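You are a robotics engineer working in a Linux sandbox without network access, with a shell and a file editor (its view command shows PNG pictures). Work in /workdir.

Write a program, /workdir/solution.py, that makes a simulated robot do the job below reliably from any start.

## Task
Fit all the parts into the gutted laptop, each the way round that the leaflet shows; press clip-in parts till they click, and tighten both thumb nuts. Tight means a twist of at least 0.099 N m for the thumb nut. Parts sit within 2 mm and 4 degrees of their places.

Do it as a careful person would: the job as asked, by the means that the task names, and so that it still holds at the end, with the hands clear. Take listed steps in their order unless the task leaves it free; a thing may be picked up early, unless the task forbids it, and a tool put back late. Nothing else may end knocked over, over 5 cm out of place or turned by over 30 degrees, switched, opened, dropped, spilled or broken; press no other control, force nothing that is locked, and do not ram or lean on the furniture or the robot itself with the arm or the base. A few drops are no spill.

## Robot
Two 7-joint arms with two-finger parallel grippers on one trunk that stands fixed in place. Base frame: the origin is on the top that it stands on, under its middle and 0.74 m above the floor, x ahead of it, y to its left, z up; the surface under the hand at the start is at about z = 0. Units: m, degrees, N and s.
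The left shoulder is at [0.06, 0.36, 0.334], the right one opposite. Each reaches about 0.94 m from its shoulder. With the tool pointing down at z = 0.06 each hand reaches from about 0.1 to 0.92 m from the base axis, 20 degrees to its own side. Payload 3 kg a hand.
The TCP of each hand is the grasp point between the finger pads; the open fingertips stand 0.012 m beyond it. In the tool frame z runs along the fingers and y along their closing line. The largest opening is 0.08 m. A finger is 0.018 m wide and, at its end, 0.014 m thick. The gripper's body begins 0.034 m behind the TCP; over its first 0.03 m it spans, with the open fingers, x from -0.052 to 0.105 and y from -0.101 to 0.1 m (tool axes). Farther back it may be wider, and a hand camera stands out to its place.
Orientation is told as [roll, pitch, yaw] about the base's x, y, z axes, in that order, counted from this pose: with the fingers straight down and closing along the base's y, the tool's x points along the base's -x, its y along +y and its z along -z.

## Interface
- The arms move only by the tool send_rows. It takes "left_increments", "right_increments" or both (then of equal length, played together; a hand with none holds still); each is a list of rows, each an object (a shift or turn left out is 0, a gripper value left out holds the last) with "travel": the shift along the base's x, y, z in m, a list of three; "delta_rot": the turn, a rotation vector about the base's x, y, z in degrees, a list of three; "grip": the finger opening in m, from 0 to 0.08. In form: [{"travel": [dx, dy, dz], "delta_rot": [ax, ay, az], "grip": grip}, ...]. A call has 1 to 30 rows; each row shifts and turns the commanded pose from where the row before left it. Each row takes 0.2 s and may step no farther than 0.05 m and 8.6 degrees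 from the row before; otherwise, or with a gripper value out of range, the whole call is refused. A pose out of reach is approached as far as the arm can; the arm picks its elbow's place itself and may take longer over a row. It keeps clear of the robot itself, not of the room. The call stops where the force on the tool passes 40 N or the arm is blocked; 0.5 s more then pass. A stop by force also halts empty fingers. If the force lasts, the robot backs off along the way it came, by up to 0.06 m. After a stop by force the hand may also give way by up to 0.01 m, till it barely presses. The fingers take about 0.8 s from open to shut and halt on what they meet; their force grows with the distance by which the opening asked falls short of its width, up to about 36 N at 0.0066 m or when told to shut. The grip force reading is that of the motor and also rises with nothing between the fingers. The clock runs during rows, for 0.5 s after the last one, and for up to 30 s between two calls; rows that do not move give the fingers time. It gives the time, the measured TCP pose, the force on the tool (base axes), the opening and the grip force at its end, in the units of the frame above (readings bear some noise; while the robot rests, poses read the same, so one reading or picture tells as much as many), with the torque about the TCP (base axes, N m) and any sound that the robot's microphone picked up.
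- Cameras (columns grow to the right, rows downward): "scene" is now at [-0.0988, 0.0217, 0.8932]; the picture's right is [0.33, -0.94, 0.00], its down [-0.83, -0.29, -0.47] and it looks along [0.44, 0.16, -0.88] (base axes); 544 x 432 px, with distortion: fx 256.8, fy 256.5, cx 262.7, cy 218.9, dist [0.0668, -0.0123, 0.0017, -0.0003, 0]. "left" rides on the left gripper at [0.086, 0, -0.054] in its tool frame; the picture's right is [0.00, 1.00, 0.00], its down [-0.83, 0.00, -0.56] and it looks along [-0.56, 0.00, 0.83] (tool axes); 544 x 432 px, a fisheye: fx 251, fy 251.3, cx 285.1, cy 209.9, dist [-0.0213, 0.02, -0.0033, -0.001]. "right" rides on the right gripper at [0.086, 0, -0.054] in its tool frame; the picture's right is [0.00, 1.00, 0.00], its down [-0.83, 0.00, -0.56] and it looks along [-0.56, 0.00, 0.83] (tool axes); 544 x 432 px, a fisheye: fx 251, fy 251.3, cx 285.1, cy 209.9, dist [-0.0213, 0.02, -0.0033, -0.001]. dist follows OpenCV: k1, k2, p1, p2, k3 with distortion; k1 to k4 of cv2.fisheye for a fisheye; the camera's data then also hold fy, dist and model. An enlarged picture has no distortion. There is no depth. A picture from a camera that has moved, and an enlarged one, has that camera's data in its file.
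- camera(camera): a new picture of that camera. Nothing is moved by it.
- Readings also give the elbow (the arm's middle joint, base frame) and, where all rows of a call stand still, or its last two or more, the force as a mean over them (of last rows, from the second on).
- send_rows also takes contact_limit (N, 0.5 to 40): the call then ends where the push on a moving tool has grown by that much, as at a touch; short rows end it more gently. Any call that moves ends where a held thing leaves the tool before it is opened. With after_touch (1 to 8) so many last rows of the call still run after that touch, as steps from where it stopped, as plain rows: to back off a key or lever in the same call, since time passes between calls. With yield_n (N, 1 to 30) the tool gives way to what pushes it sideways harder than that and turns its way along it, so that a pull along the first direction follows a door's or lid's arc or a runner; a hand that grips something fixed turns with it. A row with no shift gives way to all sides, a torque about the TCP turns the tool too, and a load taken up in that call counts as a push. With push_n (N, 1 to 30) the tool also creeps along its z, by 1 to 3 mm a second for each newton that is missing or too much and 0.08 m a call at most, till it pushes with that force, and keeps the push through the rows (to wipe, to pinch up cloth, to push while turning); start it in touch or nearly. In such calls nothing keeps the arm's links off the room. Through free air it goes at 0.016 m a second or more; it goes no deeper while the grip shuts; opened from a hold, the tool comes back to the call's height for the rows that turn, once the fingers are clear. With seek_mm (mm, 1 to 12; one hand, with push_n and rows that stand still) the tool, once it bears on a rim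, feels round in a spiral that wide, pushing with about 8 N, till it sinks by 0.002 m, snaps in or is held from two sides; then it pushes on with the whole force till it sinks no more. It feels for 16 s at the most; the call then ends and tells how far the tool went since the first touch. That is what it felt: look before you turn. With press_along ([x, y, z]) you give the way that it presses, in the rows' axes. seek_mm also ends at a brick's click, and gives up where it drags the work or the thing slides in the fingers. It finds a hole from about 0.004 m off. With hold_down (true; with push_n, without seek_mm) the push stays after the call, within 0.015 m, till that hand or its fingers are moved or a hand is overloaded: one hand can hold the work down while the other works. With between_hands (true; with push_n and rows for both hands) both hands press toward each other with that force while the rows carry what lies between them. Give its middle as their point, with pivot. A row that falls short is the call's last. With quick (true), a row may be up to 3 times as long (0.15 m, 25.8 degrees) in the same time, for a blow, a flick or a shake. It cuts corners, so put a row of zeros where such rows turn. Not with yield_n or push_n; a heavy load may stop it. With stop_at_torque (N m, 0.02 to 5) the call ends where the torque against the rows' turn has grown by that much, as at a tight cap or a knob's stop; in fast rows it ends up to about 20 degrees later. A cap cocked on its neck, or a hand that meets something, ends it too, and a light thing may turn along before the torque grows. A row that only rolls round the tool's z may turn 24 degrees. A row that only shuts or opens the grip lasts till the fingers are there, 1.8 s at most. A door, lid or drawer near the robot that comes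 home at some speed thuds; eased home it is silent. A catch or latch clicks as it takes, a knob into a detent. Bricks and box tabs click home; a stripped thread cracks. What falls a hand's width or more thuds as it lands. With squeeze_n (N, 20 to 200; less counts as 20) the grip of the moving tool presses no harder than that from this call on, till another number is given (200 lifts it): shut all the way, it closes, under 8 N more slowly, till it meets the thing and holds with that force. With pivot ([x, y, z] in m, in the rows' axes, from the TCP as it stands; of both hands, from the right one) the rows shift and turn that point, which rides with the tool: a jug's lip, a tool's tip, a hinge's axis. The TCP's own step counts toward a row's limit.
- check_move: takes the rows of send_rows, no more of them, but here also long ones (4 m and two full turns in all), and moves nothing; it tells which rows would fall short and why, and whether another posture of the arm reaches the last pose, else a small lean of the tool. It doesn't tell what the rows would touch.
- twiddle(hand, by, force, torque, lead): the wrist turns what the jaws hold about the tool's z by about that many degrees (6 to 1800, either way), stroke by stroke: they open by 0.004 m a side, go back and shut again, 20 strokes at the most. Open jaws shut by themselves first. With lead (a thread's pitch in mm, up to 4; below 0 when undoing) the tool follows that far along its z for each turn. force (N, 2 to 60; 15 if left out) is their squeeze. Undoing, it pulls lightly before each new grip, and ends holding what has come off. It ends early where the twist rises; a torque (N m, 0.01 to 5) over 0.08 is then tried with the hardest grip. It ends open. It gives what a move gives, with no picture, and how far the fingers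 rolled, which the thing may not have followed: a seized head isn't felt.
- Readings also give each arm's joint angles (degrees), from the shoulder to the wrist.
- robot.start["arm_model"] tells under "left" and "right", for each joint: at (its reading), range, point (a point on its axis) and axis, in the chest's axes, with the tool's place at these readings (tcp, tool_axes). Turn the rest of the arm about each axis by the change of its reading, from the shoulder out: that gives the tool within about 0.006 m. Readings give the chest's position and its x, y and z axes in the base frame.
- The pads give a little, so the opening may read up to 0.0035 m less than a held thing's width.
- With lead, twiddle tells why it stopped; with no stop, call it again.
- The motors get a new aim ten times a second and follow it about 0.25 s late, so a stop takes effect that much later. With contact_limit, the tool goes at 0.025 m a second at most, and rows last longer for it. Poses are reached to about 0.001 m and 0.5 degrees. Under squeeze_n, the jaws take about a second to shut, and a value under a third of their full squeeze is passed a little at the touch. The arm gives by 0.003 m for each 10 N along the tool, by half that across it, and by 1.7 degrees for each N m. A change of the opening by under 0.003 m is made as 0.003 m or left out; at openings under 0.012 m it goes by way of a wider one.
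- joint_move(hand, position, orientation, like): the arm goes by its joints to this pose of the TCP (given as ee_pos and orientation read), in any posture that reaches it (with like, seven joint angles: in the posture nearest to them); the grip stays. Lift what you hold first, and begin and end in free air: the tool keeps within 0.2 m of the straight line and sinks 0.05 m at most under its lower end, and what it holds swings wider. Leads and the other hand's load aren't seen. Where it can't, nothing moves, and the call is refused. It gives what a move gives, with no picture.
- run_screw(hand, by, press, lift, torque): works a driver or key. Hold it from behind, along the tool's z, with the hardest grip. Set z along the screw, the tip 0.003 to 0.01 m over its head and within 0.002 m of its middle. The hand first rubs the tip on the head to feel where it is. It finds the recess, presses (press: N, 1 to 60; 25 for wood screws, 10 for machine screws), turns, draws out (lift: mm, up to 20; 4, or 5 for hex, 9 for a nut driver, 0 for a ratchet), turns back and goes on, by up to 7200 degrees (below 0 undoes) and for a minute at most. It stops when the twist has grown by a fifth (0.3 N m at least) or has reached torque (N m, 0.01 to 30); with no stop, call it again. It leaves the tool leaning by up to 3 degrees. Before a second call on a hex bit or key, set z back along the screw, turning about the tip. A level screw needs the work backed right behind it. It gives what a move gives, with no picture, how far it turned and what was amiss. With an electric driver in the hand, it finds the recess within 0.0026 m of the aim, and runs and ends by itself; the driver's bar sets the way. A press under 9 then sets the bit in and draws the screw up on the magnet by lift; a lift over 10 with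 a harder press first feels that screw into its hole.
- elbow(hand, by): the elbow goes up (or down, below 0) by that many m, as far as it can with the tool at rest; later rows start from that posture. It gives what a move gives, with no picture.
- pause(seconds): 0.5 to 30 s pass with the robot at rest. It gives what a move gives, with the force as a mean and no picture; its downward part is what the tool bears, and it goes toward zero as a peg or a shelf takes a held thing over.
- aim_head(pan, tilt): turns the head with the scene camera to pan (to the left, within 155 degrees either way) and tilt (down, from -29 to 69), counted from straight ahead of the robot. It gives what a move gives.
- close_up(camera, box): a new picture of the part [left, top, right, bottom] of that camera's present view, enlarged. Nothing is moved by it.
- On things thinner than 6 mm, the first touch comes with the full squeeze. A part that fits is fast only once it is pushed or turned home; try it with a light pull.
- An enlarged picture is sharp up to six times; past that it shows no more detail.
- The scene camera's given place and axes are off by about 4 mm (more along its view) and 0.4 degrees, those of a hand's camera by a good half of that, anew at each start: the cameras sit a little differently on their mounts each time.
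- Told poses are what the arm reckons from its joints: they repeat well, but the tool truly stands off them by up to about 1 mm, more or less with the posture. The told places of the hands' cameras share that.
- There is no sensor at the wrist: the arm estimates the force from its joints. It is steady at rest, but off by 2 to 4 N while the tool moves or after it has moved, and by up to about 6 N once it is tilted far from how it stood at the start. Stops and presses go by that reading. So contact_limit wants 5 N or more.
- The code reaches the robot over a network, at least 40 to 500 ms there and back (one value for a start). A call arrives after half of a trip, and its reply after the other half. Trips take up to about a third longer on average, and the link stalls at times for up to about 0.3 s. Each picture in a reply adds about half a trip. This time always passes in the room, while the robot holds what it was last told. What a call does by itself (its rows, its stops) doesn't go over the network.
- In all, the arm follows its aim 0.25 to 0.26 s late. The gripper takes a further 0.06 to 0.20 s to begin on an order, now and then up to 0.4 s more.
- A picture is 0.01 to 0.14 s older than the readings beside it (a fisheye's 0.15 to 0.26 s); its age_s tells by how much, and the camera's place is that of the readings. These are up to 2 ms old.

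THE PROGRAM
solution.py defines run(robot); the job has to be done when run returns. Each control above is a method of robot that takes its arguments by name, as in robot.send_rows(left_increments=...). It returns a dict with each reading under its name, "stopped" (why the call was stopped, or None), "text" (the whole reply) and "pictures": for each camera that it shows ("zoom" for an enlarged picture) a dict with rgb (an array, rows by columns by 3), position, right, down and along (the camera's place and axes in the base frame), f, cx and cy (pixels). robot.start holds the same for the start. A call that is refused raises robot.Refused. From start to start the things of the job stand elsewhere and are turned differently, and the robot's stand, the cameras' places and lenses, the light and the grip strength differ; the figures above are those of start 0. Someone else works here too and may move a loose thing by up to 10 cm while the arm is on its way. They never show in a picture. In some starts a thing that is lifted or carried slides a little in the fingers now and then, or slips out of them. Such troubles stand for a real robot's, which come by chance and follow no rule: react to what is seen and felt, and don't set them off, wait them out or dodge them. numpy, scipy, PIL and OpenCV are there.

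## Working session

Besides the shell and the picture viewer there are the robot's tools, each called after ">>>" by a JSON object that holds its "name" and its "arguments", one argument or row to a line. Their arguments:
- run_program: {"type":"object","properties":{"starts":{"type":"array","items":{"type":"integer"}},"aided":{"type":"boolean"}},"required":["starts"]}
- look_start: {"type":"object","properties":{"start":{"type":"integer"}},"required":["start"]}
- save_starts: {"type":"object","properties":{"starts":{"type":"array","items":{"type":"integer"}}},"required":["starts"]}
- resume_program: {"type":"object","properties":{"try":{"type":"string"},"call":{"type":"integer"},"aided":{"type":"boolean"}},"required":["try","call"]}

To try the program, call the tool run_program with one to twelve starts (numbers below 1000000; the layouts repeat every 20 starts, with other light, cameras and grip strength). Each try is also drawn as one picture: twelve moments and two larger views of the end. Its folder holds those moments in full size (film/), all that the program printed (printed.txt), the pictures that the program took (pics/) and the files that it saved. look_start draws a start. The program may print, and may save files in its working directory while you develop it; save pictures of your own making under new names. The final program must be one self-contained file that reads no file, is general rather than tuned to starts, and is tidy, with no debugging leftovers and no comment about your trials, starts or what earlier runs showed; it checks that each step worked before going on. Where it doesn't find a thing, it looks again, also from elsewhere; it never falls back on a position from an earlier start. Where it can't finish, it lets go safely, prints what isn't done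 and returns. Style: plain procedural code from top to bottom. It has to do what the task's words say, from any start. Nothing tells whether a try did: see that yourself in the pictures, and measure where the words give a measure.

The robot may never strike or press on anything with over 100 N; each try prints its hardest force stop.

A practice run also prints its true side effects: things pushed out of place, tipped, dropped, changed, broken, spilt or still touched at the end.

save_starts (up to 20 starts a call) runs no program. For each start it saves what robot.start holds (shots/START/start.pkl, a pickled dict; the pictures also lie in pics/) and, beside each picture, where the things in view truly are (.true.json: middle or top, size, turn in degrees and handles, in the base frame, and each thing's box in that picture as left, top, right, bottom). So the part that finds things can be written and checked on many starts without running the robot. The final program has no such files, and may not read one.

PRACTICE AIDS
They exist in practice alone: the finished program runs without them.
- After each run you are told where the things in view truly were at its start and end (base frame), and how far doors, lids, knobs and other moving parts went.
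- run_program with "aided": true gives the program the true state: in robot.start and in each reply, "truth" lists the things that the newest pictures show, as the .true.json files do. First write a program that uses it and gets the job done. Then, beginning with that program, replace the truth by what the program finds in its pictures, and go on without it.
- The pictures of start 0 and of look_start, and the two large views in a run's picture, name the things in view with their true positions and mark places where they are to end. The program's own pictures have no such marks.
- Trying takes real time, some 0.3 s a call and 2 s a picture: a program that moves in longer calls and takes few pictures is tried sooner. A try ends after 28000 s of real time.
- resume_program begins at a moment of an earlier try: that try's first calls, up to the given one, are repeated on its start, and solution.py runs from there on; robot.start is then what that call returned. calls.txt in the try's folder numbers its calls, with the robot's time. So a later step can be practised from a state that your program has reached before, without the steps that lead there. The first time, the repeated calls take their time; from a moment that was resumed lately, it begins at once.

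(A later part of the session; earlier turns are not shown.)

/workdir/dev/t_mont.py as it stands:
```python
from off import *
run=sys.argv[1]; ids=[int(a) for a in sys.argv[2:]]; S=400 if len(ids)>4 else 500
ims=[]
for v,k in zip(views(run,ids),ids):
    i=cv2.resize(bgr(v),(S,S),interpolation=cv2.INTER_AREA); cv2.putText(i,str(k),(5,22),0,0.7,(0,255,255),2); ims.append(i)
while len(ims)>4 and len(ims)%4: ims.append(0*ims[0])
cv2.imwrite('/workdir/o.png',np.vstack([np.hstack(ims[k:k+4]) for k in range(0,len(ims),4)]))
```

```bash
cd /workdir; W=230 sh st.sh 079_start154 16 | head -90; cat src/60_locating.py | sed -n 1,130p
```

```text
1426 STEP 16 battery
1433 picture 245 left [0.325 0.325 0. ] 0.3
1435 picture 246 left [ 0.324 0.325 -0.002] 0.15
1435 <find_laptop (324.61 325.27 -0.61 | 0.19 -0.09 -89.20)
1435 <best_plan (0.8, 'left', -89, '(153.75 19.00 26.70 | 180.00 0.00 180.00)', None, 0)
1435 <best_plan (0.8, 'left', -89, '(153.75 19.00 26.70 | 180.00 0.00 180.00)', None, 0)
1435 <best_plan (0.4, 'left', -89, '(-19.00 98.75 26.70 | 180.00 0.00 -90.00)', None, 0)
1435 <best_plan (0.4, 'left', -89, '(-19.00 98.75 26.70 | 180.00 0.00 -90.00)', None, 0)
1435 <best_plan None
1435 <best_plan None
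1435 <best_plan None
1435 <best_plan None
1435 <best_plan (0.4, 'left', -89, '(-19.00 98.75 26.70 | 180.00 0.00 -90.00)', None, 0)
1440 <come_down ('left', '(423.00 345.69 26.38 | -179.91 0.19 -179.20)')
1445 send l ([44.2, 0.6, 0]) (432.3 345.6 25.6) [0.1, 0.2, 0.9] F [1.0, -0.9, -0.5] gap 0 gf 0.1 STOP stopped in row 9 (left hand): the force on the tool passed its limit at 40 N (the readings are from after the stop); the command
1452 picture 247 left [ 0.325 0.325 -0.001] 0.3
1454 picture 248 left [ 0.361 0.327 -0.002] 0.15
1454 <find_laptop (363.40 327.28 -1.27 | 0.08 -0.11 -91.05)
1454 <slide_laptop [0.04 0.001 0. ]
1456 picture 249 left [0.583 0.16 0. ] 0.16
1456 <locate ('battery', '(584.18 163.05 0.18 | 0.01 -0.00 -177.74)')
1456 <best_plan (0.9, 'right', -178, '(0.00 -0.00 15.70 | 180.00 0.00 -0.00)', True, 68)
1456 <best_plan None
1463 picture 250 right [0.572 0.16 0.008] 0.10939651379797943
1467 picture 251 right [0.57 0.159 0.007] 0.10939651379797943
1479 picture 252 right [0.571 0.158 0.061] 0.10939651379797943
1479 <pick (0.42 0.06 0.00 | -0.36 0.09 -0.12)
1481 picture 253 right [0.296 0.36 0.061] 0.10939651379797943
1482 picture 254 right [0.293 0.347 0.009] 0.12
1486 picture 255 right [0.296 0.359 0.038] 0.10939651379797943
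1487 picture 256 right [0.294 0.347 0.009] 0.12
1491 picture 257 right [0.294 0.358 0.028] 0.10939651379797943
1492 picture 258 right [0.291 0.345 0.01 ] 0.12
1499 <set_in 4.4
1505 picture 259 right [0.283 0.371 0.01 ] 0.12
1506 picture 260 right [0.296 0.358 0.019] 0.10939651379797943
1511 picture 261 right [0.295 0.378 0.01 ] 0.12
1512 picture 262 right [0.296 0.358 0.018] 0.10939651379797943
1512 <inspect False
1520 picture 263 left [ 0.363 0.326 -0.001] 0.3
1522 picture 264 left [ 0.366 0.324 -0.002] 0.15
1522 <find_laptop (363.57 327.49 -0.51 | 0.16 -0.18 -90.97)
1529 picture 265 right [0.286 0.375 0.009] 0.12
1530 picture 266 right [0.296 0.358 0.018] 0.10939651379797943
1535 picture 267 right [0.3 0.378 0.009] 0.12
1536 picture 268 right [0.296 0.358 0.018] 0.10939651379797943
1536 <inspect False
1536 <fit_part TROUBLE the battery does not lie right in its place
1544 picture 269 left [0.293 0.371 0.009] 0.16
1544 <locate ('battery', '(292.67 372.87 14.52 | -2.21 -0.70 -90.20)')
1544 <best_plan (1.6, 'right', -90, '(-0.00 0.00 15.70 | 180.00 0.00 180.00)', True, 68)
1544 <best_plan None
1551 picture 270 right [0.296 0.36 0.022] 0.10939651379797943
1556 picture 271 right [0.294 0.358 0.019] 0.10939651379797943
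1568 picture 272 right [0.297 0.358 0.062] 0.10939651379797943
1570 picture 273 right [0.297 0.358 0.074] 0.10939651379797943
1570 <pick (0.55 -0.49 0.20 | -0.27 -0.38 -0.02)
1572 picture 274 right [0.296 0.358 0.062] 0.10939651379797943
1574 picture 275 right [0.296 0.358 0.073] 0.10939651379797943
1575 picture 276 right [0.294 0.396 0.009] 0.12
1580 picture 277 right [0.296 0.358 0.038] 0.10939651379797943
1581 picture 278 right [0.294 0.396 0.009] 0.12
1585 picture 279 right [0.296 0.357 0.027] 0.10939651379797943
1586 picture 280 right [0.294 0.396 0.009] 0.12
1593 <set_in 4.3
1599 picture 281 right [0.294 0.378 0.009] 0.12
1600 picture 282 right [0.296 0.358 0.018] 0.10939651379797943
1600 <inspect (0.07 -0.41 2.50 | -0.54 -0.51 0.07)
1600 <best_plan (0.1, 'right', -91, '(0.00 0.00 21.10 | 180.00 0.00 60.00)', None, 0)
1605 <come_down ('right', '(292.98 370.42 29.85 | -179.78 -0.19 -30.63)')
1615 send r ([-0.1, -0.4, -1.6]) (293.5 370.2 31.0) [-0.2, 0.1, 149.3] F [-2.8, -5.3, 15.8] gap 0 gf 22.2 heard: snap / 
1616 <push 31.0
1617 <press True
1617 <fit_part battery
# ---------------------------------------------------------------- where the things are

laptop = {"fitted": [], "lost": False, "slid": np.zeros(3)}     # also its pose, and its relief seen from above
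seen = {}       # for each kind of part, where loose ones seem to be, the surest first: (score, pose)
step = {"absent": []}       # the step in hand: what has failed where, and how far the part has got
DRIFT = doubt(0.25, 0.2, 0.05, 0.08)        # what a move of the arm adds to the doubt about a thing's pose


def moved(model, pose, sharp=True):
    return [dict(shape, rim=shape["rim"] @ pose[:2, :2].T + pose[:2, 3], low=shape["low"] + pose[2, 3],
                 high=shape["high"] + pose[2, 3], sharp=shape["sharp"] and sharp) for shape in model]


def corners(model):
    return np.vstack([np.c_[shape["rim"], np.full(len(shape["rim"]), shape[level])]
                      for shape in model for level in ("low", "high")])


def levelled(pose, level):
    return flat(pose[0, 3], pose[1, 3], level, heading(pose))


def tilt(pose):
    return np.degrees(np.arccos(min(1, abs(pose[2, 2]))))


def within(kind, pose, point, margin=0.0):
    rim = MODELS[kind][0]["rim"]
    return (np.abs(carry(inv(pose), point)[..., :2]) < rim.max(0) + margin).all(-1)


def in_laptop(point, margin=0.0):
    return "pose" in laptop and within("laptop", laptop["pose"], point, margin)


def add_to_laptop(shapes):
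    """Let the laptop's model grow by what has been fitted."""
    MODELS["laptop"] = MODELS["laptop"] + shapes
    laptop["relief"] = np.maximum(paint(MODELS["laptop"], lambda p: p[..., :2] / MM + 200, (400, 400))[1], 0)


def ground_at(points):
    """The height of the table, or of the laptop and its fitted parts, under each point."""
    return sample(laptop["relief"], carry(inv(laptop["pose"]), points)[:, :2] / MM + 200, cv2.INTER_NEAREST)[:, 0]


def could_lie(kind, pose):
    """Whether a loose part can be here: on the table, and not in the place of a fitted twin."""
    twins = [laptop["pose"] @ place for name, place in laptop["fitted"] if name == proper(kind)]
    return pose[0, 3] > room["front"] - 0.02 and room_gap(pose[None, :3, 3])[0] > 0 \
        and all(apart(pose, twin) > 0.015 for twin in twins)


def part_of_another(kind, pose):
    """Whether this is where a larger part lies that is yet to be fitted; an upset part may be like a smaller one."""
    others = [name for name, *_ in STEPS[len(laptop["fitted"]):]
              if name != proper(kind) and (kind in UPSET or radius(MODELS[name]) > radius(MODELS[kind]))]
    return any(score > 0.2 and within(name, place, pose[:3, 3]) for name in others for score, place in seen[name][:1])


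def with_backdrop(view):
    """Note with the view how the laptop alone would look in it."""
    if "backdrop" not in view:
        view["backdrop"] = paint(MODELS["laptop"], lambda p: project(view, carry(laptop["pose"], p)),
                                 view["hidden"].shape)[0]
        view["expected"] = dict(view, rgb=view["backdrop"] / arms[view["hand"]]["gain"], maps={})
    return view


def outline_fit(kind, pose, view, aslant):
    """Fit a thing roughly, lying level or perhaps on something: (share of its edges found, pose)."""
    reach = max(3 * MM, radius(MODELS[kind]) / 20)
    level, _, share = fit(MODELS[kind], pose, doubt(4, 5, 4 if kind == "main board" else 0.5, 6), view, reach)
    tried = [(share, level)]
    if aslant and share < 0.7:
        for x, y in ((0, 0), (12, 0), (-12, 0), (0, 12), (0, -12)):
            tilted, _, share = fit(MODELS[kind], pose @ frame(axes=turn(x, y)), doubt(4, 5, 8, 6), view, reach)
            tried.append((share - 0.05, tilted))
    return max(tried, key=lambda t: t[0])


def sightings(kind, views, near, reach):
    """Where the views show a loose thing of this kind, on the table or in the laptop: (score, pose, kind)."""
    usual_level = TRAY if proper(kind) in CARDS else 5 * MM * (kind == "main board")
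    level, found = usual_level if near is None else max(near[2, 3], 0), []
    for view, inside in itertools.product(views, (False, True)):
        start = flat(*(view["point"] if near is None else near[:3, 3])[:2], TRAY if inside else level, -90)
        if not inside or in_laptop(start[:3, 3], reach):
            for score, pose in search(kind, view, start, reach, 40 if kind == "laptop" else 180)[:12]:
                if could_lie(kind, pose) and in_laptop(pose[:3, 3]) == inside:
                    usual = search(kind, with_backdrop(view)["expected"], pose, 4 * MM, 5) if inside else []
                    score -= usual[0][0] if usual else 0
                    found.append((score * (0.4 if part_of_another(kind, pose) else 1), pose, view))
    if near is not None and in_laptop(near[:3, 3]) and level > 5 * MM and MODELS[kind][0]["colour"] in (DARK, GREY):
        found.append((0.5, near, views[0]))     # its colour hardly tells it from the laptop's floor
    checked = []
    for rank, (score, pose, view) in enumerate(sorted(found, key=lambda f: -f[0])[:12]):
        share, pose = outline_fit(kind, pose, view, rank < 3 and "pose" in laptop)
        checked.append((score * share * 0.5 ** sum(apart(pose, place) < 0.012 for place in step["absent"]), pose))
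    return distinct([(score, pose, kind) for score, pose in checked if score > (0.5 if kind in UPSET else 0.15)])


def distinct(found):
    """The surest of the sightings in each place, the surest first."""
    kept = []
    for sighting in sorted(found, key=lambda f: -f[0]):
        if all(apart(sighting[1], better[1]) > 0.015 for better in kept):
            kept.append(sighting)
    return kept


def however_it_lies(kind, views, near, reach):
    """Sightings of a part, upright or upset; the plain shape of an upset one counts for less."""
    upset = [found for name in UPSET if proper(name) == kind and "pose" in laptop
             for found in sightings(name, views, near, reach)]
    weight = 0.45 if kind in CARDS else 0.7
    return distinct(sightings(kind, views, near, reach) + [(weight * score, *rest) for score, *rest in upset])


def find_leaflet():
    """Find the leaflet's foot: a strip of light paper, as long as the sheet is wide, with bare table before it."""
    found, bright = [], [np.float32(view["rgb"] @ arms[view["hand"]]["gain"] > 3 * 135) for view in room["views"]]
    for yaw in range(-110, -69):
        axes = flat(room["back"] - 0.26, (room["left"] + room["right"]) / 2, 0, yaw)
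        ground = carry(axes, np.dstack(np.meshgrid(np.arange(-1, 1, 0.003), np.arange(-0.2, 0.2, 0.003), 0)))
        table, paper, count = 0, 0, 0.01
        for view, light in zip(room["views"], bright):
            pixels = project(view, ground)
            shown = sample(1 - view["hidden"], pixels, cv2.INTER_NEAREST) * (ground[..., 0] < room["back"] - 0.05)
            table = np.maximum(table, shown * sample(likeness(view, TABLE), pixels / 2))
```

```bash
cd /workdir; W=260 sh st.sh 079_start154 16 '.' | sed -n '/^1440/,/^1455/p' | cut -c1-260; grep -n "measure_laptop" runs/079_start154/log.txt | awk '$2>1380 && $2<1540' | cut -c1-170 | head -30; ls runs/079_start154/film; sed -n 130,290p src/60_locating.py
```

```text
1440 send l ([0.4, 0, -4.0]) (423.9 345.7 32.6) [0, -0.5, 0.9] F [1.6, 0.1, 1.1] gap 0 gf 21.6 
1440 <come_down ('left', '(423.00 345.69 26.38 | -179.91 0.19 -179.20)')
1441 send l ([-0.7, 0, -2.5]) (423.5 345.5 30.2) [0, -0.4, 0.9] F [2.1, -0.5, 1.3] gap 0 gf 21.9 
1442 send l ([-0.4, 0.2, -2.5]) (422.7 345.7 27.6) [0, -0.4, 0.9] F [1.5, -0.1, 1.0] gap 0 gf 21.7 
1443 send l ([0.2, 0, -1.2]) (422.8 345.7 26.8) [0, -0.5, 0.9] F [1.7, -0.4, 1.0] gap 0 gf 22.0 
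1444 send l ([0.2, 0, -0.5]) (422.8 345.7 25.6) [0, -0.4, 0.9] F [1.8, -0.5, 1.1] gap 0 gf 22.0 
1445 send l ([44.2, 0.6, 0]) (432.3 345.6 25.6) [0.1, 0.2, 0.9] F [1.0, -0.9, -0.5] gap 0 gf 0.1 STOP stopped in row 9 (left hand): the force on the tool passed its limit at 40 N (the readings are from after the stop); the commanded pose is now the measured on
1446 send l ([34.7, 0.5, 0]) (461.7 345.4 25.6) [0, 0.8, 0.7] F [-12.0, -0.6, 5.5] gap 0.0003 gf 0.1 
1447 send l ([5.3, 0.1, 0]) (466.6 345.2 25.0) [0, 0.8, 0.7] F [-14.1, 0.4, 3.9] gap 0 gf 0 
1448 send l ([-8.0, -0.1, 0]) (463.9 345.2 25.9) [0, 0.2, 0.9] F [2.1, 0.9, -0.7] gap 0 gf 0.1 
1449 send l ([0.2, 0, 44.1]) (464.1 345.4 70.0) [0, 0.2, 0.9] F [0.3, 0.3, -0.6] gap 0 gf 0.1 
1450 join l 0 (439.6 326.5 215.1) [0.1, 0.1, -3.5] F [2.1, 1.0, -0.5] gap 0 gf 0.1 
1451 join l 0 (337.1 323.8 360.0) [0.1, -0.2, -7.4] F [1.7, -0.1, -0.3] gap 0 gf 0.1 
1452 picture 247 left [ 0.325 0.325 -0.001] 0.3
1452 fit find_laptop v 247 (361.08 326.84 -2.18 | -0.02 -0.04 -90.90) d (2.79 -2.01 -2.18 | -0.02 -0.04 0.97) ±(0.29 0.27 0.73 | 0.27 0.25 0.13) share 0.64
1452 fit find_laptop v 247 (361.12 326.81 -2.46 | -0.04 -0.08 -90.91) d (0.03 0.04 -0.28 | -0.02 -0.03 -0.01) ±(0.29 0.26 0.70 | 0.27 0.25 0.12) share 0.64
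1453 join l 0 (411.0 321.7 149.8) [0.1, 0, -6.4] F [1.3, 0.3, 0.1] gap 0 gf 0.1 
1454 picture 248 left [ 0.361 0.327 -0.002] 0.15
1454 fit measure_laptop v 248 (363.40 327.28 -1.27 | 0.08 -0.11 -91.05) d (-0.50 2.27 1.20 | 0.12 -0.04 -0.14) ±(0.17 0.18 0.25 | 0.16 0.11 0.08) share 0.49
1454 fit measure_laptop v 248 (363.84 327.24 -1.58 | 0.03 -0.10 -90.94) d (-0.47 2.72 0.88 | 0.08 -0.02 -0.03) ±(0.16 0.12 0.19 | 0.12 0.10 0.07) share 0.51
1454 fit measure_laptop v 248 (363.89 327.27 -1.34 | 0.09 -0.12 -90.93) d (-0.03 0.05 0.24 | 0.06 -0.02 0.01) ±(0.16 0.11 0.18 | 0.12 0.10 0.07) share 0.53
1454 <find_laptop (363.40 327.28 -1.27 | 0.08 -0.11 -91.05)
1454 <slide_laptop [0.04 0.001 0. ]
1455 join l 0 (621.9 145.1 200.3) [-0.1, 0.1, -21.0] F [0.8, 1.0, -0.6] gap 0 gf 0 
2003:1369  1409    fit measure_laptop v 237 (324.89 324.12 1.47 | 0.43 0.14 -88.87) d (2.05 -0.34 -0.24 | 0.08 0.03 0.15) ±(0.10 0.17 0.19 | 0.13 0.11 0.07) share 0.38
2004:1369  1409    fit measure_laptop v 237 (323.84 324.45 1.29 | 0.46 0.18 -88.53) d (1.70 -1.38 -0.41 | 0.11 0.07 0.49) ±(0.12 0.21 0.21 | 0.13 0.11 0.09) share 0.37
2005:1369  1410    fit measure_laptop v 237 (323.78 324.49 1.27 | 0.55 0.20 -88.52) d (-0.03 -0.06 -0.02 | 0.09 0.02 0.01) ±(0.12 0.20 0.20 | 0.13 0.11 0.09) share 0.38
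2018:1376  1416    fit measure_laptop v 240 (324.73 323.98 1.49 | 0.49 0.12 -88.91) d (0.14 -0.15 0.02 | 0.06 -0.01 -0.04) ±(0.09 0.13 0.16 | 0.12 0.10 0.06) share 0.38
2019:1376  1416    fit measure_laptop v 240 (324.24 323.98 0.72 | 0.51 0.17 -88.90) d (0.13 -0.66 -0.75 | 0.08 0.04 -0.03) ±(0.11 0.15 0.20 | 0.13 0.11 0.07) share 0.44
2020:1376  1416    fit measure_laptop v 240 (324.23 323.87 0.40 | 0.54 0.19 -88.97) d (0.11 -0.02 -0.32 | 0.03 0.01 -0.06) ±(0.10 0.14 0.19 | 0.12 0.11 0.07) share 0.50
2034:1386  1423    fit measure_laptop v 242 (324.21 324.02 0.46 | 0.55 0.17 -88.95) d (-0.15 -0.01 0.06 | 0.01 -0.02 0.02) ±(0.09 0.14 0.18 | 0.11 0.09 0.06) share 0.54
2035:1386  1424    fit measure_laptop v 242 (324.19 324.22 0.48 | 0.55 0.18 -88.94) d (-0.35 -0.03 0.08 | 0.01 -0.01 0.03) ±(0.12 0.18 0.21 | 0.12 0.10 0.08) share 0.57
2036:1386  1424    fit measure_laptop v 242 (324.12 324.08 0.52 | 0.57 0.17 -88.91) d (0.14 -0.07 0.04 | 0.02 -0.01 0.03) ±(0.10 0.18 0.20 | 0.12 0.10 0.08) share 0.55
2058:1406  1439    fit measure_laptop v 243 (324.55 324.79 0.02 | 0.62 0.15 -88.92) d (-0.76 0.35 -0.45 | 0.06 -0.01 0.03) ±(0.17 0.13 0.19 | 0.13 0.11 0.07) share 0.42
2059:1406  1439    fit measure_laptop v 243 (322.86 324.65 0.76 | 0.59 0.14 -88.11) d (-0.65 -1.34 0.31 | 0.03 -0.02 0.84) ±(0.15 0.18 0.24 | 0.13 0.11 0.10) share 0.42
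2060:1406  1439    fit measure_laptop v 243 (322.73 324.60 1.02 | 0.63 0.13 -88.05) d (0.04 -0.13 0.26 | 0.04 -0.01 0.06) ±(0.15 0.18 0.23 | 0.13 0.11 0.09) share 0.43
2101:1435  1465    fit measure_laptop v 246 (324.61 325.27 -0.61 | 0.19 -0.09 -89.20) d (-0.32 0.34 1.78 | 0.11 -0.02 0.00) ±(0.16 0.11 0.19 | 0.14 0.11 0.06) share 0.55
2102:1435  1465    fit measure_laptop v 246 (324.57 325.23 -0.91 | 0.14 -0.08 -89.22) d (-0.28 0.29 1.49 | 0.07 -0.01 -0.02) ±(0.16 0.11 0.19 | 0.12 0.10 0.06) share 0.49
2103:1435  1465    fit measure_laptop v 246 (324.62 325.28 -0.52 | 0.20 -0.09 -89.20) d (-0.05 0.06 0.38 | 0.06 -0.01 0.02) ±(0.16 0.11 0.18 | 0.12 0.10 0.06) share 0.55
2136:1454  1490    fit measure_laptop v 248 (363.40 327.28 -1.27 | 0.08 -0.11 -91.05) d (-0.50 2.27 1.20 | 0.12 -0.04 -0.14) ±(0.17 0.18 0.25 | 0.16 0.11 0.08) share 0.49
2137:1454  1491    fit measure_laptop v 248 (363.84 327.24 -1.58 | 0.03 -0.10 -90.94) d (-0.47 2.72 0.88 | 0.08 -0.02 -0.03) ±(0.16 0.12 0.19 | 0.12 0.10 0.07) share 0.51
2138:1454  1491    fit measure_laptop v 248 (363.89 327.27 -1.34 | 0.09 -0.12 -90.93) d (-0.03 0.05 0.24 | 0.06 -0.02 0.01) ±(0.16 0.11 0.18 | 0.12 0.10 0.07) share 0.53
2185:1482  1515    fit measure_laptop v 254 (363.63 327.85 -1.05 | 0.18 0.05 -90.96) d (-0.57 0.22 0.22 | 0.11 0.16 0.09) ±(0.14 0.11 0.15 | 0.12 0.10 0.07) share 0.40
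2186:1482  1515    fit measure_laptop v 254 (362.95 327.08 -1.08 | 0.17 0.04 -90.19) d (0.20 -0.45 0.18 | 0.10 0.15 0.86) ±(0.13 0.10 0.14 | 0.13 0.10 0.09) share 0.36
2187:1482  1515    fit measure_laptop v 254 (362.87 327.13 -1.15 | 0.21 0.08 -90.12) d (-0.05 -0.08 -0.07 | 0.03 0.04 0.06) ±(0.12 0.10 0.14 | 0.13 0.10 0.08) share 0.36
2196:1487  1519    fit measure_laptop v 256 (363.60 327.75 -1.19 | 0.18 -0.00 -90.98) d (0.10 -0.03 -0.14 | -0.01 -0.05 -0.01) ±(0.14 0.16 0.17 | 0.13 0.10 0.08) share 0.
2197:1487  1520    fit measure_laptop v 256 (361.02 326.32 -0.35 | 0.10 -0.03 -90.53) d (1.57 -2.58 0.71 | -0.08 -0.07 0.44) ±(0.18 0.12 0.18 | 0.12 0.11 0.12) share 0.34
2198:1487  1520    fit measure_laptop v 256 (360.94 326.26 -0.33 | 0.07 -0.08 -90.59) d (0.06 -0.09 0.02 | -0.03 -0.06 -0.06) ±(0.17 0.11 0.17 | 0.11 0.11 0.10) share 0.3
2207:1492  1524    fit measure_laptop v 258 (360.91 326.18 -0.31 | 0.09 -0.10 -90.56) d (0.07 -0.02 0.02 | 0.02 -0.02 0.03) ±(0.18 0.15 0.19 | 0.11 0.10 0.10) share 0.39
2208:1492  1524    fit measure_laptop v 258 (360.92 326.10 -0.33 | 0.06 -0.14 -90.15) d (0.15 -0.01 0.01 | -0.01 -0.05 0.44) ±(0.23 0.23 0.27 | 0.13 0.12 0.13) share 0.40
2209:1492  1524    fit measure_laptop v 258 (360.83 326.06 -0.26 | 0.06 -0.18 -90.12) d (0.04 -0.09 0.07 | -0.01 -0.04 0.03) ±(0.23 0.23 0.27 | 0.13 0.12 0.12) share 0.38
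2224:1505  1534    fit measure_laptop v 259 (362.41 325.79 0.00 | 0.09 -0.10 -90.70) d (0.38 1.50 0.31 | 0.01 0.01 -0.14) ±(0.17 0.22 0.20 | 0.12 0.09 0.10) share 0.46
2225:1505  1534    fit measure_laptop v 259 (363.45 325.94 -0.50 | 0.11 -0.07 -90.64) d (0.22 2.54 -0.19 | 0.02 0.03 -0.08) ±(0.17 0.11 0.17 | 0.11 0.09 0.07) share 0.52
2226:1505  1535    fit measure_laptop v 259 (363.47 326.00 -0.63 | 0.13 -0.04 -90.63) d (-0.06 0.02 -0.13 | 0.03 0.03 0.01) ±(0.17 0.11 0.16 | 0.11 0.09 0.07) share 0.52
00_0s.png
01_51s.png
02_131s.png
03_262s.png
04_401s.png
05_683s.png
06_842s.png
07_1151s.png
08_1464s.png
09_2043s.png
10_2384s.png
11_2701s.png
            table = np.maximum(table, shown * sample(likeness(view, TABLE), pixels / 2))
            paper, count = paper + shown * sample(light, pixels), count + shown
        strip = int(LEAFLET / 0.003), 3
        score = cv2.blur(table, strip)[:-3] * cv2.blur(paper / count * (1 - table), strip)[3:]
        row, column = np.unravel_index(score.argmax(), score.shape)
        found.append((score.max(), flat(*ground[row + 2, column], yaw)))
    score, foot = max(found, key=lambda f: f[0])
    if score < 0.15:
        raise Trouble("the leaflet is not in sight")
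    room["leaflet"] = foot


def take_stock(robot, kinds, turned=0):
    """Survey the table and note where the things of these kinds seem to be."""
    survey(robot, turned)
    if "leaflet" not in room:
        find_leaflet()
    for kind in sorted(kinds, key=lambda k: -radius(MODELS[k])):
        seen[kind] = [found[:2] for found in however_it_lies(kind, room["views"], None, 0.25)[:4]]


def settle(kind, pose, view):
    """Fit a loose thing closely; where it seems to lie flat on the table or on the tray, use that knowledge."""
    model, eye = MODELS[kind], view["pose"][:3, 3]
    pose, spread, share = fit(model, pose, doubt(3, 4, 3, 4), view, 2.5 * MM)
    tried = [(share - (0.2 if kind == "main board" else 0.35), (pose, spread, share))]
    top = carry(pose, (0, 0, model[0]["high"]))
    levels = [] if in_laptop(pose[:3, 3]) else [0, TRAY] if proper(kind) in CARDS else [0]
    for level in np.add(levels, arms[view["hand"]]["level"]):
        x, y, _ = eye + (top - eye) * (eye[2] - level - model[0]["high"]) / (eye[2] - top[2])
        found = fit(model, flat(x, y, level, heading(pose)), doubt(1.5, 0.35, 0.15, 2), view, 1.2 * MM)
        tried.append((found[2] - 0.02 * abs(pose[2, 3] - level) / (MM + 2 * np.sqrt(spread[2, 2])), found))
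    return max(tried, key=lambda t: t[0])[1]


def look_over(robot, point, height, reach, turned=0):
    """A view of a point from above, by the handier arm that can get there; None if neither can."""
    for hand in sorted(HANDS, key=lambda h: strain(h, point)):
        try:
            overlook(robot, hand, point, height, turned)
            return picture_of(robot, hand, point, reach)
        except Trouble as trouble:
            print(f"Looking with the other hand: {trouble}.")
    return None


def strain(hand, point):
    return abs(norm(arms[hand]["points"][0, :2] - point[:2]) - 0.46) + 0.08 * arms[hand]["parked"]


def locate(robot, kind):
    """Find a loose part where it was last seen, or else anywhere on the table: (how it lies, its pose, the view)."""
    doubtful = []
    if len(step["absent"]) % 3 == 2:
        seen[kind] = []
    for turned, least in ((None, 0.28), (90, 0.17), (-90, 0.17)):
        if turned is not None:
            print(f"Looking all over the table for the {kind}.")
            take_stock(robot, [kind], turned)
            seen[kind] = sorted(seen[kind] + doubtful, key=lambda f: -f[0])[:4]
        while seen[kind]:
            near = seen[kind].pop(0)[1]
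            for aside, height in ((0, 0.2), (100, 0.16)):
                view = look_over(robot, near[:3, 3], height, 0.16, aside)
                found = however_it_lies(kind, [with_backdrop(view)], near, 0.13) if view else []
                good = [(name, pose) for score, pose, name in found if score > least and (
                    score > 0.7 * found[0][0] or in_laptop(pose[:3, 3]) and apart(pose, near) < 0.015)]
                if good:
                    name, pose = min(good, key=lambda g: (g[0] in UPSET) + apart(g[1], near))
                    seen[kind] = [(1, pose)] + [(s, p) for s, p in seen[kind] if apart(p, pose) > 0.015]
                    return name, settle(name, pose, view)[0], view
                doubtful += [sighting[:2] for sighting in found[:1]]
    step["absent"].clear()
    raise Trouble(f"the {kind} is nowhere to be seen")


def find_laptop(robot):
    """Find the laptop anew, by its rim and by whatever is fitted in it; give the view of it."""
    for turned in (0, 90, -90):
        view = look_over(robot, laptop["pose"][:3, 3], OVER_ALL, 0.3, turned)
        if not view:
            continue
        for _, pose in search("laptop", view, levelled(laptop["pose"], 0), 0.13, 40)[:3] + [(0, laptop["pose"])]:
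            pose = fit(MODELS["laptop"], pose, doubt(8, 3, 0.3, 3), view, 9 * MM)[0]
            pose, _, share = fit(MODELS["laptop"], pose, doubt(3, 2, 0.3, 1), view, 2.5 * MM)
            if share > 0.5:
                laptop["pose"] = pose
                measure_laptop(look_over(robot, pose[:3, 3], 0.15, 0.15, turned) or view, doubt(2.5, 1, 0.2, 0.6))
                return view
    raise Trouble("the laptop is not to be found")


def measure_laptop(view, spread, covered=()):
    """Correct the laptop's pose by a view in which it should be near where it was; give the covariance."""
    model = MODELS["laptop"] + list(covered)
    pose, unsure, share = fit(model, laptop["pose"], spread, view, 2 * np.sqrt(spread[0, 0]) + 0.6 * MM)
    if share < 0.6:
        pushed = fit(model, laptop["pose"], doubt(4, 0.6, 0.15, 1), view, 9 * MM)[0]
        pushed = fit(model, pushed, doubt(1.2, 0.6, 0.15, 0.3), view, 2 * MM)
        if pushed[2] > share + 0.1:
            pose, unsure, share = pushed
    laptop["lost"] = share < 0.33
    if laptop["lost"]:
        raise Trouble("the laptop is not where it was")
    laptop["pose"] = pose
    return unsure


def true_mount(views, place):
    """The camera's place on the hand and the laptop's pose that suit all the views, and each one's share of edges."""
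    mount, coarse, fine = np.eye(4), doubt(6, 4, 0.4, 1), doubt(2, 2, 0.4, 0.5)
    for spread, reach, asides in ((coarse, 9, 6), (coarse, 9, 6), (fine, 2.5, 0), (fine, 1, 0)):
        measured, shares = [], []
        for view in views:
            view["pose"] = view["told"] @ mount
            pose, unsure, share = fit(MODELS["laptop"], place, spread, view, reach * MM)
            for k in range(asides * (share < 0.85)):
                again = fit(MODELS["laptop"], frame(turn(z=60 * k)[0] * 5 * MM) @ place, spread, view, reach * MM)
                pose, unsure, share = again if again[2] > share + 0.03 else (pose, unsure, share)
            shares.append(share)
            if share > 0.3:
                scale = min(1, share / 0.8) ** 4 * inv(np.linalg.cholesky(unsure + DRIFT))
                measured.append((view["told"], inv(view["pose"]) @ pose, scale))

        def misses(x):
            truly = place @ flat(x[6], x[7], 0, x[8] / DEGREE)
            return np.concatenate([x[:6] / (5 * MM, 5 * MM, 5 * MM, 0.006, 0.006, 0.006)] + [
                scale @ difference(inv(told @ nudge(x[:6]) @ relative) @ truly) for told, relative, scale in measured])

        x = least_squares(misses, np.zeros(9), loss="soft_l1", x_scale=MM).x
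        place, mount = place @ flat(x[6], x[7], 0, x[8] / DEGREE), nudge(x[:6])
    return mount, place, np.array(shares)


def calibrate(robot, hand):
    """View the laptop from several sides, feel its floor, and work out how the camera truly sits on the hand."""
    spots = carry(laptop["pose"], np.array([(85, -70, 0), (85, 35, 0), (-15, 35, 0), (-44, -70, 0)]) * MM)
    spot = min(spots, key=lambda point: strain(hand, point) + (not has_way(hand, upright(*point[:2], 0.03, 0))) / 10)
    plain, place, views = bearing_of(hand, spot), laptop["pose"], []
    for aside, height, ahead in ((0, 0.25, 0.05), (30, 0.15, 0.06), (80, 0.09, -0.02), (150, 0.12, -0.04),
                                 (-40, 0.12, -0.05), (-160, 0.12, -0.04), (-80, 0.09, -0.02), (0, 0.075, 0)):
        pose = upright(*carry(flat(*spot[:2], height, plain + aside), (-ahead, 0, 0)), plain + aside)
        if has_way(hand, pose):
            go(robot, hand, [pose])
            views.append(picture_of(robot, hand, spot, 0.16))
    above = go(robot, hand, [upright(*spot[:2], CRUISE, plain + aside) for aside in (0, 45, -45, 90, -90)])
    grip(robot, hand, 0)
    floor = raised(above, 10 * MM + TIP - CRUISE)
    glide(robot, hand, raised(floor, 0.022))
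    level = lower(robot, hand, raised(floor, -4 * MM), steer=False) - 4 * MM
    glide(robot, hand, above)
    grip(robot, hand, 0.08)
    views.append(picture_of(robot, hand, spot, 0.16))
    laptop["lost"] = True
    if abs(level) > 3 * MM:
        raise Trouble(f"the {hand} hand does not feel the laptop's floor")
    mount, place, shares = true_mount(views, levelled(place, level))
    if np.sum(shares > 0.65) < max(3, len(views) - 2) or shares[-1] < 0.3:
        raise Trouble(f"the {hand} camera does not see the laptop where it was")
    arms[hand].update(mount=mount, level=level, true=True)
    laptop.update(pose=place, lost=False)
```

```bash
cd /workdir; python dev/t_mont.py 079_start154 244 246 248 254 261 264
```

```text
(no output)
```

View /workdir/o.png

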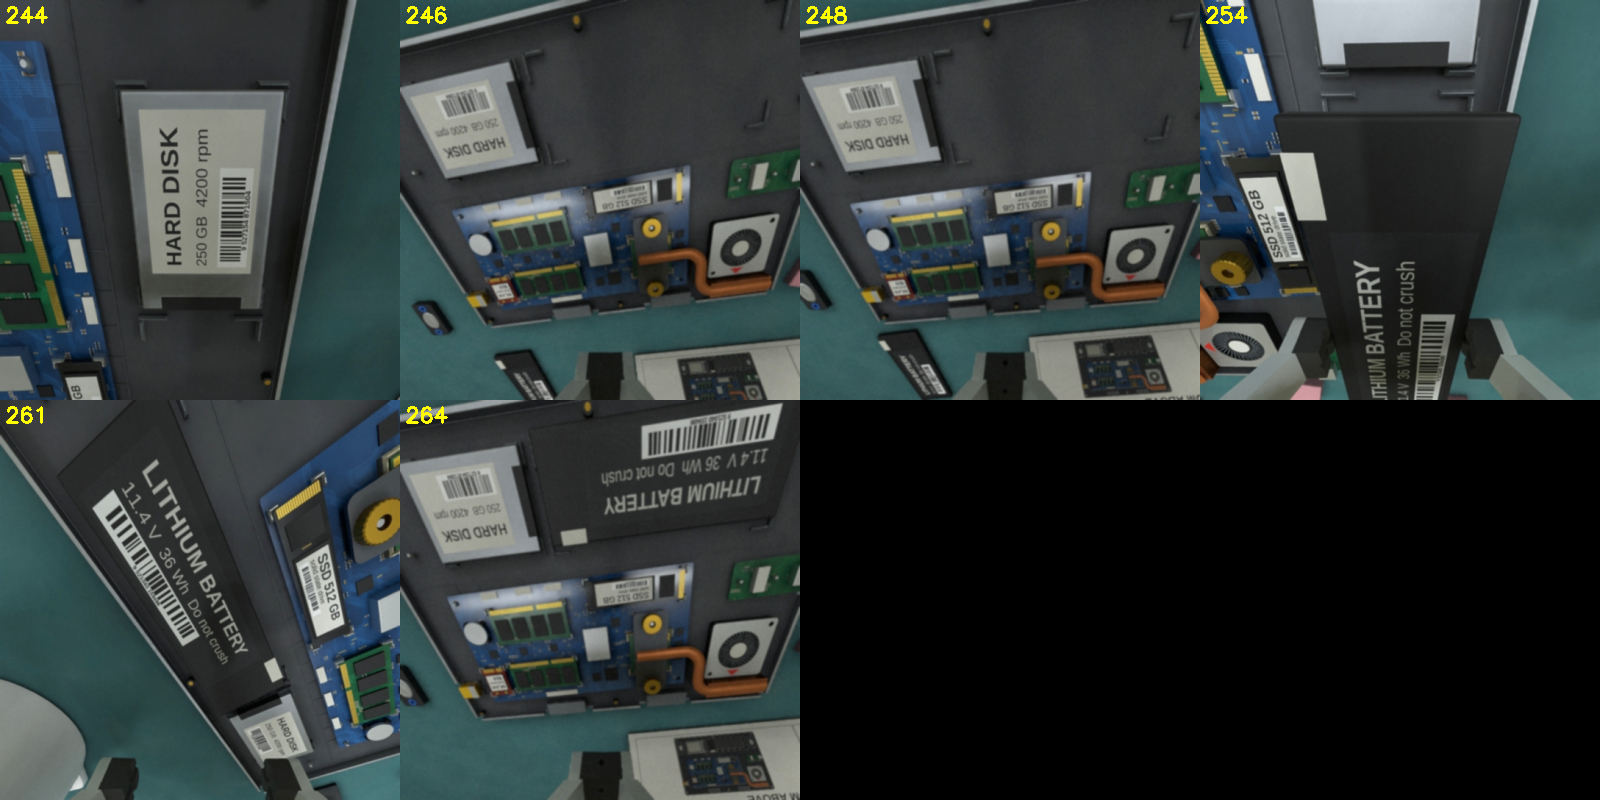

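```bash
cd /workdir; grep -E "STEP|measure_laptop|STOP|<slide|<inspect|<set_in|heard" runs/079_start154/log.txt | awk '$1>880 && $1<1430' | sed 's/±.*share/share/; s/ d (.*share/ share/; s/  */ /g' | awk '{k=$1" "$3" "$4; if(k!=p)print; p=k}' | cut -c1-150
```

```text
 943 919 fit measure_laptop v 165 (324.18 324.44 0.42 | 0.01 0.06 -89.05) share 0.72
 948 923 fit measure_laptop v 167 (324.26 324.55 0.41 | 0.01 0.05 -89.05) share 0.70
 953 927 fit measure_laptop v 169 (324.32 324.72 0.35 | 0.01 0.05 -89.06) share 0.69
 960 933 <set_in 16.7s 4.7
 964 1018 twid l {'by': 720.0, 'lead': 0.8, 'torque': 0.125} t 1435.5 (402.1 361.5 42.4) [1.9, 1.6, -133.6] F [1.0, 0.0, -0.1] gap 0.0249 gf 0.0 STOP 
 965 1024 twid l {'by': 120, 'lead': 0.8, 'torque': 0.15625, 'force': 36} t 1447.0 (401.8 361.5 42.2) [1.9, 1.4, -138.2] F [1.6, 0.8, 0.0] gap 0.0246 
 970 1027 fit measure_laptop v 170 (324.36 324.55 0.16 | -0.01 0.05 -89.07) share 0.74
 971 1028 <inspect 2.9s (0.14 0.18 -0.17 | 0.06 0.15 -0.41)
 971 1028 STEP 11 thumb nut
1002 1047 fit measure_laptop v 177 (323.51 323.54 -0.43 | 0.03 0.03 -88.78) share 0.69
1008 1051 fit measure_laptop v 179 (323.58 323.42 -0.51 | 0.03 0.02 -88.76) share 0.70
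1013 1054 fit measure_laptop v 181 (323.43 323.26 -0.39 | 0.02 0.00 -88.74) share 0.71
1020 1061 <set_in 16.3s 4.9
1024 1143 twid r {'by': 720.0, 'lead': 0.8, 'torque': 0.125} t 1660.4 (344.2 360.1 39.6) [0.9, 0.2, 38.9] F [-0.5, 1.3, 1.3] gap 0.0249 gf 0.0 STOP th
1025 1149 twid r {'by': 120, 'lead': 0.8, 'torque': 0.15625, 'force': 36} t 1672.0 (344.0 360.3 39.5) [0.9, 0.3, 32.3] F [0.1, 0.2, 1.9] gap 0.0246 gf
1030 1152 fit measure_laptop v 182 (324.08 323.28 -0.43 | 0.05 -0.05 -88.70) share 0.80
1031 1153 <inspect 2.7s (-0.23 0.40 -0.18 | -0.27 -0.01 -0.29)
1031 1153 STEP 12 hinge cover
1063 1170 fit measure_laptop v 190 (323.99 324.36 -0.10 | 0.08 -0.01 -88.97) share 0.71
1068 1173 fit measure_laptop v 192 (323.86 324.56 0.00 | 0.12 -0.02 -88.97) share 0.64
1075 1178 fit measure_laptop v 195 (324.11 324.60 0.19 | 0.15 -0.02 -89.00) share 0.66
1090 1191 <set_in 23.2s 2.5
1096 1195 fit measure_laptop v 196 (323.43 325.10 0.45 | 0.17 0.04 -89.14) share 0.47
1097 1196 <inspect 2.5s (-0.30 0.29 1.08 | -0.88 0.21 -0.58)
1112 1207 send l ([-0.2, 0.0, -1.6], [0, 0, 0]) t 1780.5 (428.7 383.7 32.8) [0.1, 0.3, -89.8] F [-1.1, 0.5, 20.6] gap 0.0 gf 19.6 heard: snap
1114 1208 STEP 13 hinge cover
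1147 1229 fit measure_laptop v 204 (324.85 325.23 -0.07 | 0.17 0.05 -89.18) share 0.37
1152 1233 fit measure_laptop v 206 (324.83 325.26 -0.03 | 0.15 0.04 -89.17) share 0.37
1160 1239 fit measure_laptop v 209 (324.78 325.29 -0.02 | 0.14 0.03 -89.18) share 0.36
1172 1247 <set_in 21.1s 3.2
1178 1250 fit measure_laptop v 210 (324.96 325.30 0.27 | 0.14 0.00 -89.13) share 0.39
1179 1251 <inspect 3.1s (0.56 0.48 2.04 | -0.19 -0.07 -0.13)
1195 1263 send l ([-0.2, 0.1, -1.6], [0, 0, 0]) t 1888.8 (431.9 269.1 32.8) [0.3, -0.3, -89.5] F [-1.2, 1.9, 19.0] gap 0.0 gf 22.3 heard: snap
1197 1264 STEP 14 charging jack
1270 1326 fit measure_laptop v 222 (324.63 325.91 0.96 | 0.22 0.02 -88.99) share 0.44
1278 1334 fit measure_laptop v 225 (324.66 326.00 1.29 | 0.27 0.07 -88.98) share 0.44
1286 1343 fit measure_laptop v 227 (324.71 325.91 1.23 | 0.26 0.14 -89.01) share 0.40
1298 1355 fit measure_laptop v 229 (324.79 325.83 1.28 | 0.26 0.18 -89.00) share 0.41
1311 1367 <set_in 45.6s 0.2
1318 1371 fit measure_laptop v 230 (325.19 326.18 1.71 | 0.35 0.11 -89.02) share 0.58
1319 1372 <inspect 3.4s (0.59 0.45 0.16 | -0.27 0.09 -0.51)
1335 1386 send l ([-0.2, 0.0, -1.6], [0, 0, 0]) t 2078.7 (400.5 168.4 33.4) [0.0, -0.3, -29.4] F [-2.1, 1.2, 18.9] gap 0.0 gf 22.0 heard: snap
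1337 1387 STEP 15 hard disk
1369 1409 fit measure_laptop v 237 (324.89 324.12 1.47 | 0.43 0.14 -88.87) share 0.38
1376 1416 fit measure_laptop v 240 (324.73 323.98 1.49 | 0.49 0.12 -88.91) share 0.38
1386 1423 fit measure_laptop v 242 (324.21 324.02 0.46 | 0.55 0.17 -88.95) share 0.54
1399 1435 <set_in 29.5s 0.4
1406 1439 fit measure_laptop v 243 (324.55 324.79 0.02 | 0.62 0.15 -88.92) share 0.42
1407 1440 <inspect 4.1s (0.16 -0.19 0.69 | -0.51 0.94 0.14)
1424 1455 send r ([-0.0, -0.4, -1.6], [0, 0, 0]) t 2192.6 (255.5 238.4 29.8) [-0.4, 0.2, 151.3] F [-2.5, -4.0, 20.3] gap 0.0 gf 22.2 heard: snap
1426 1457 STEP 16 battery
```

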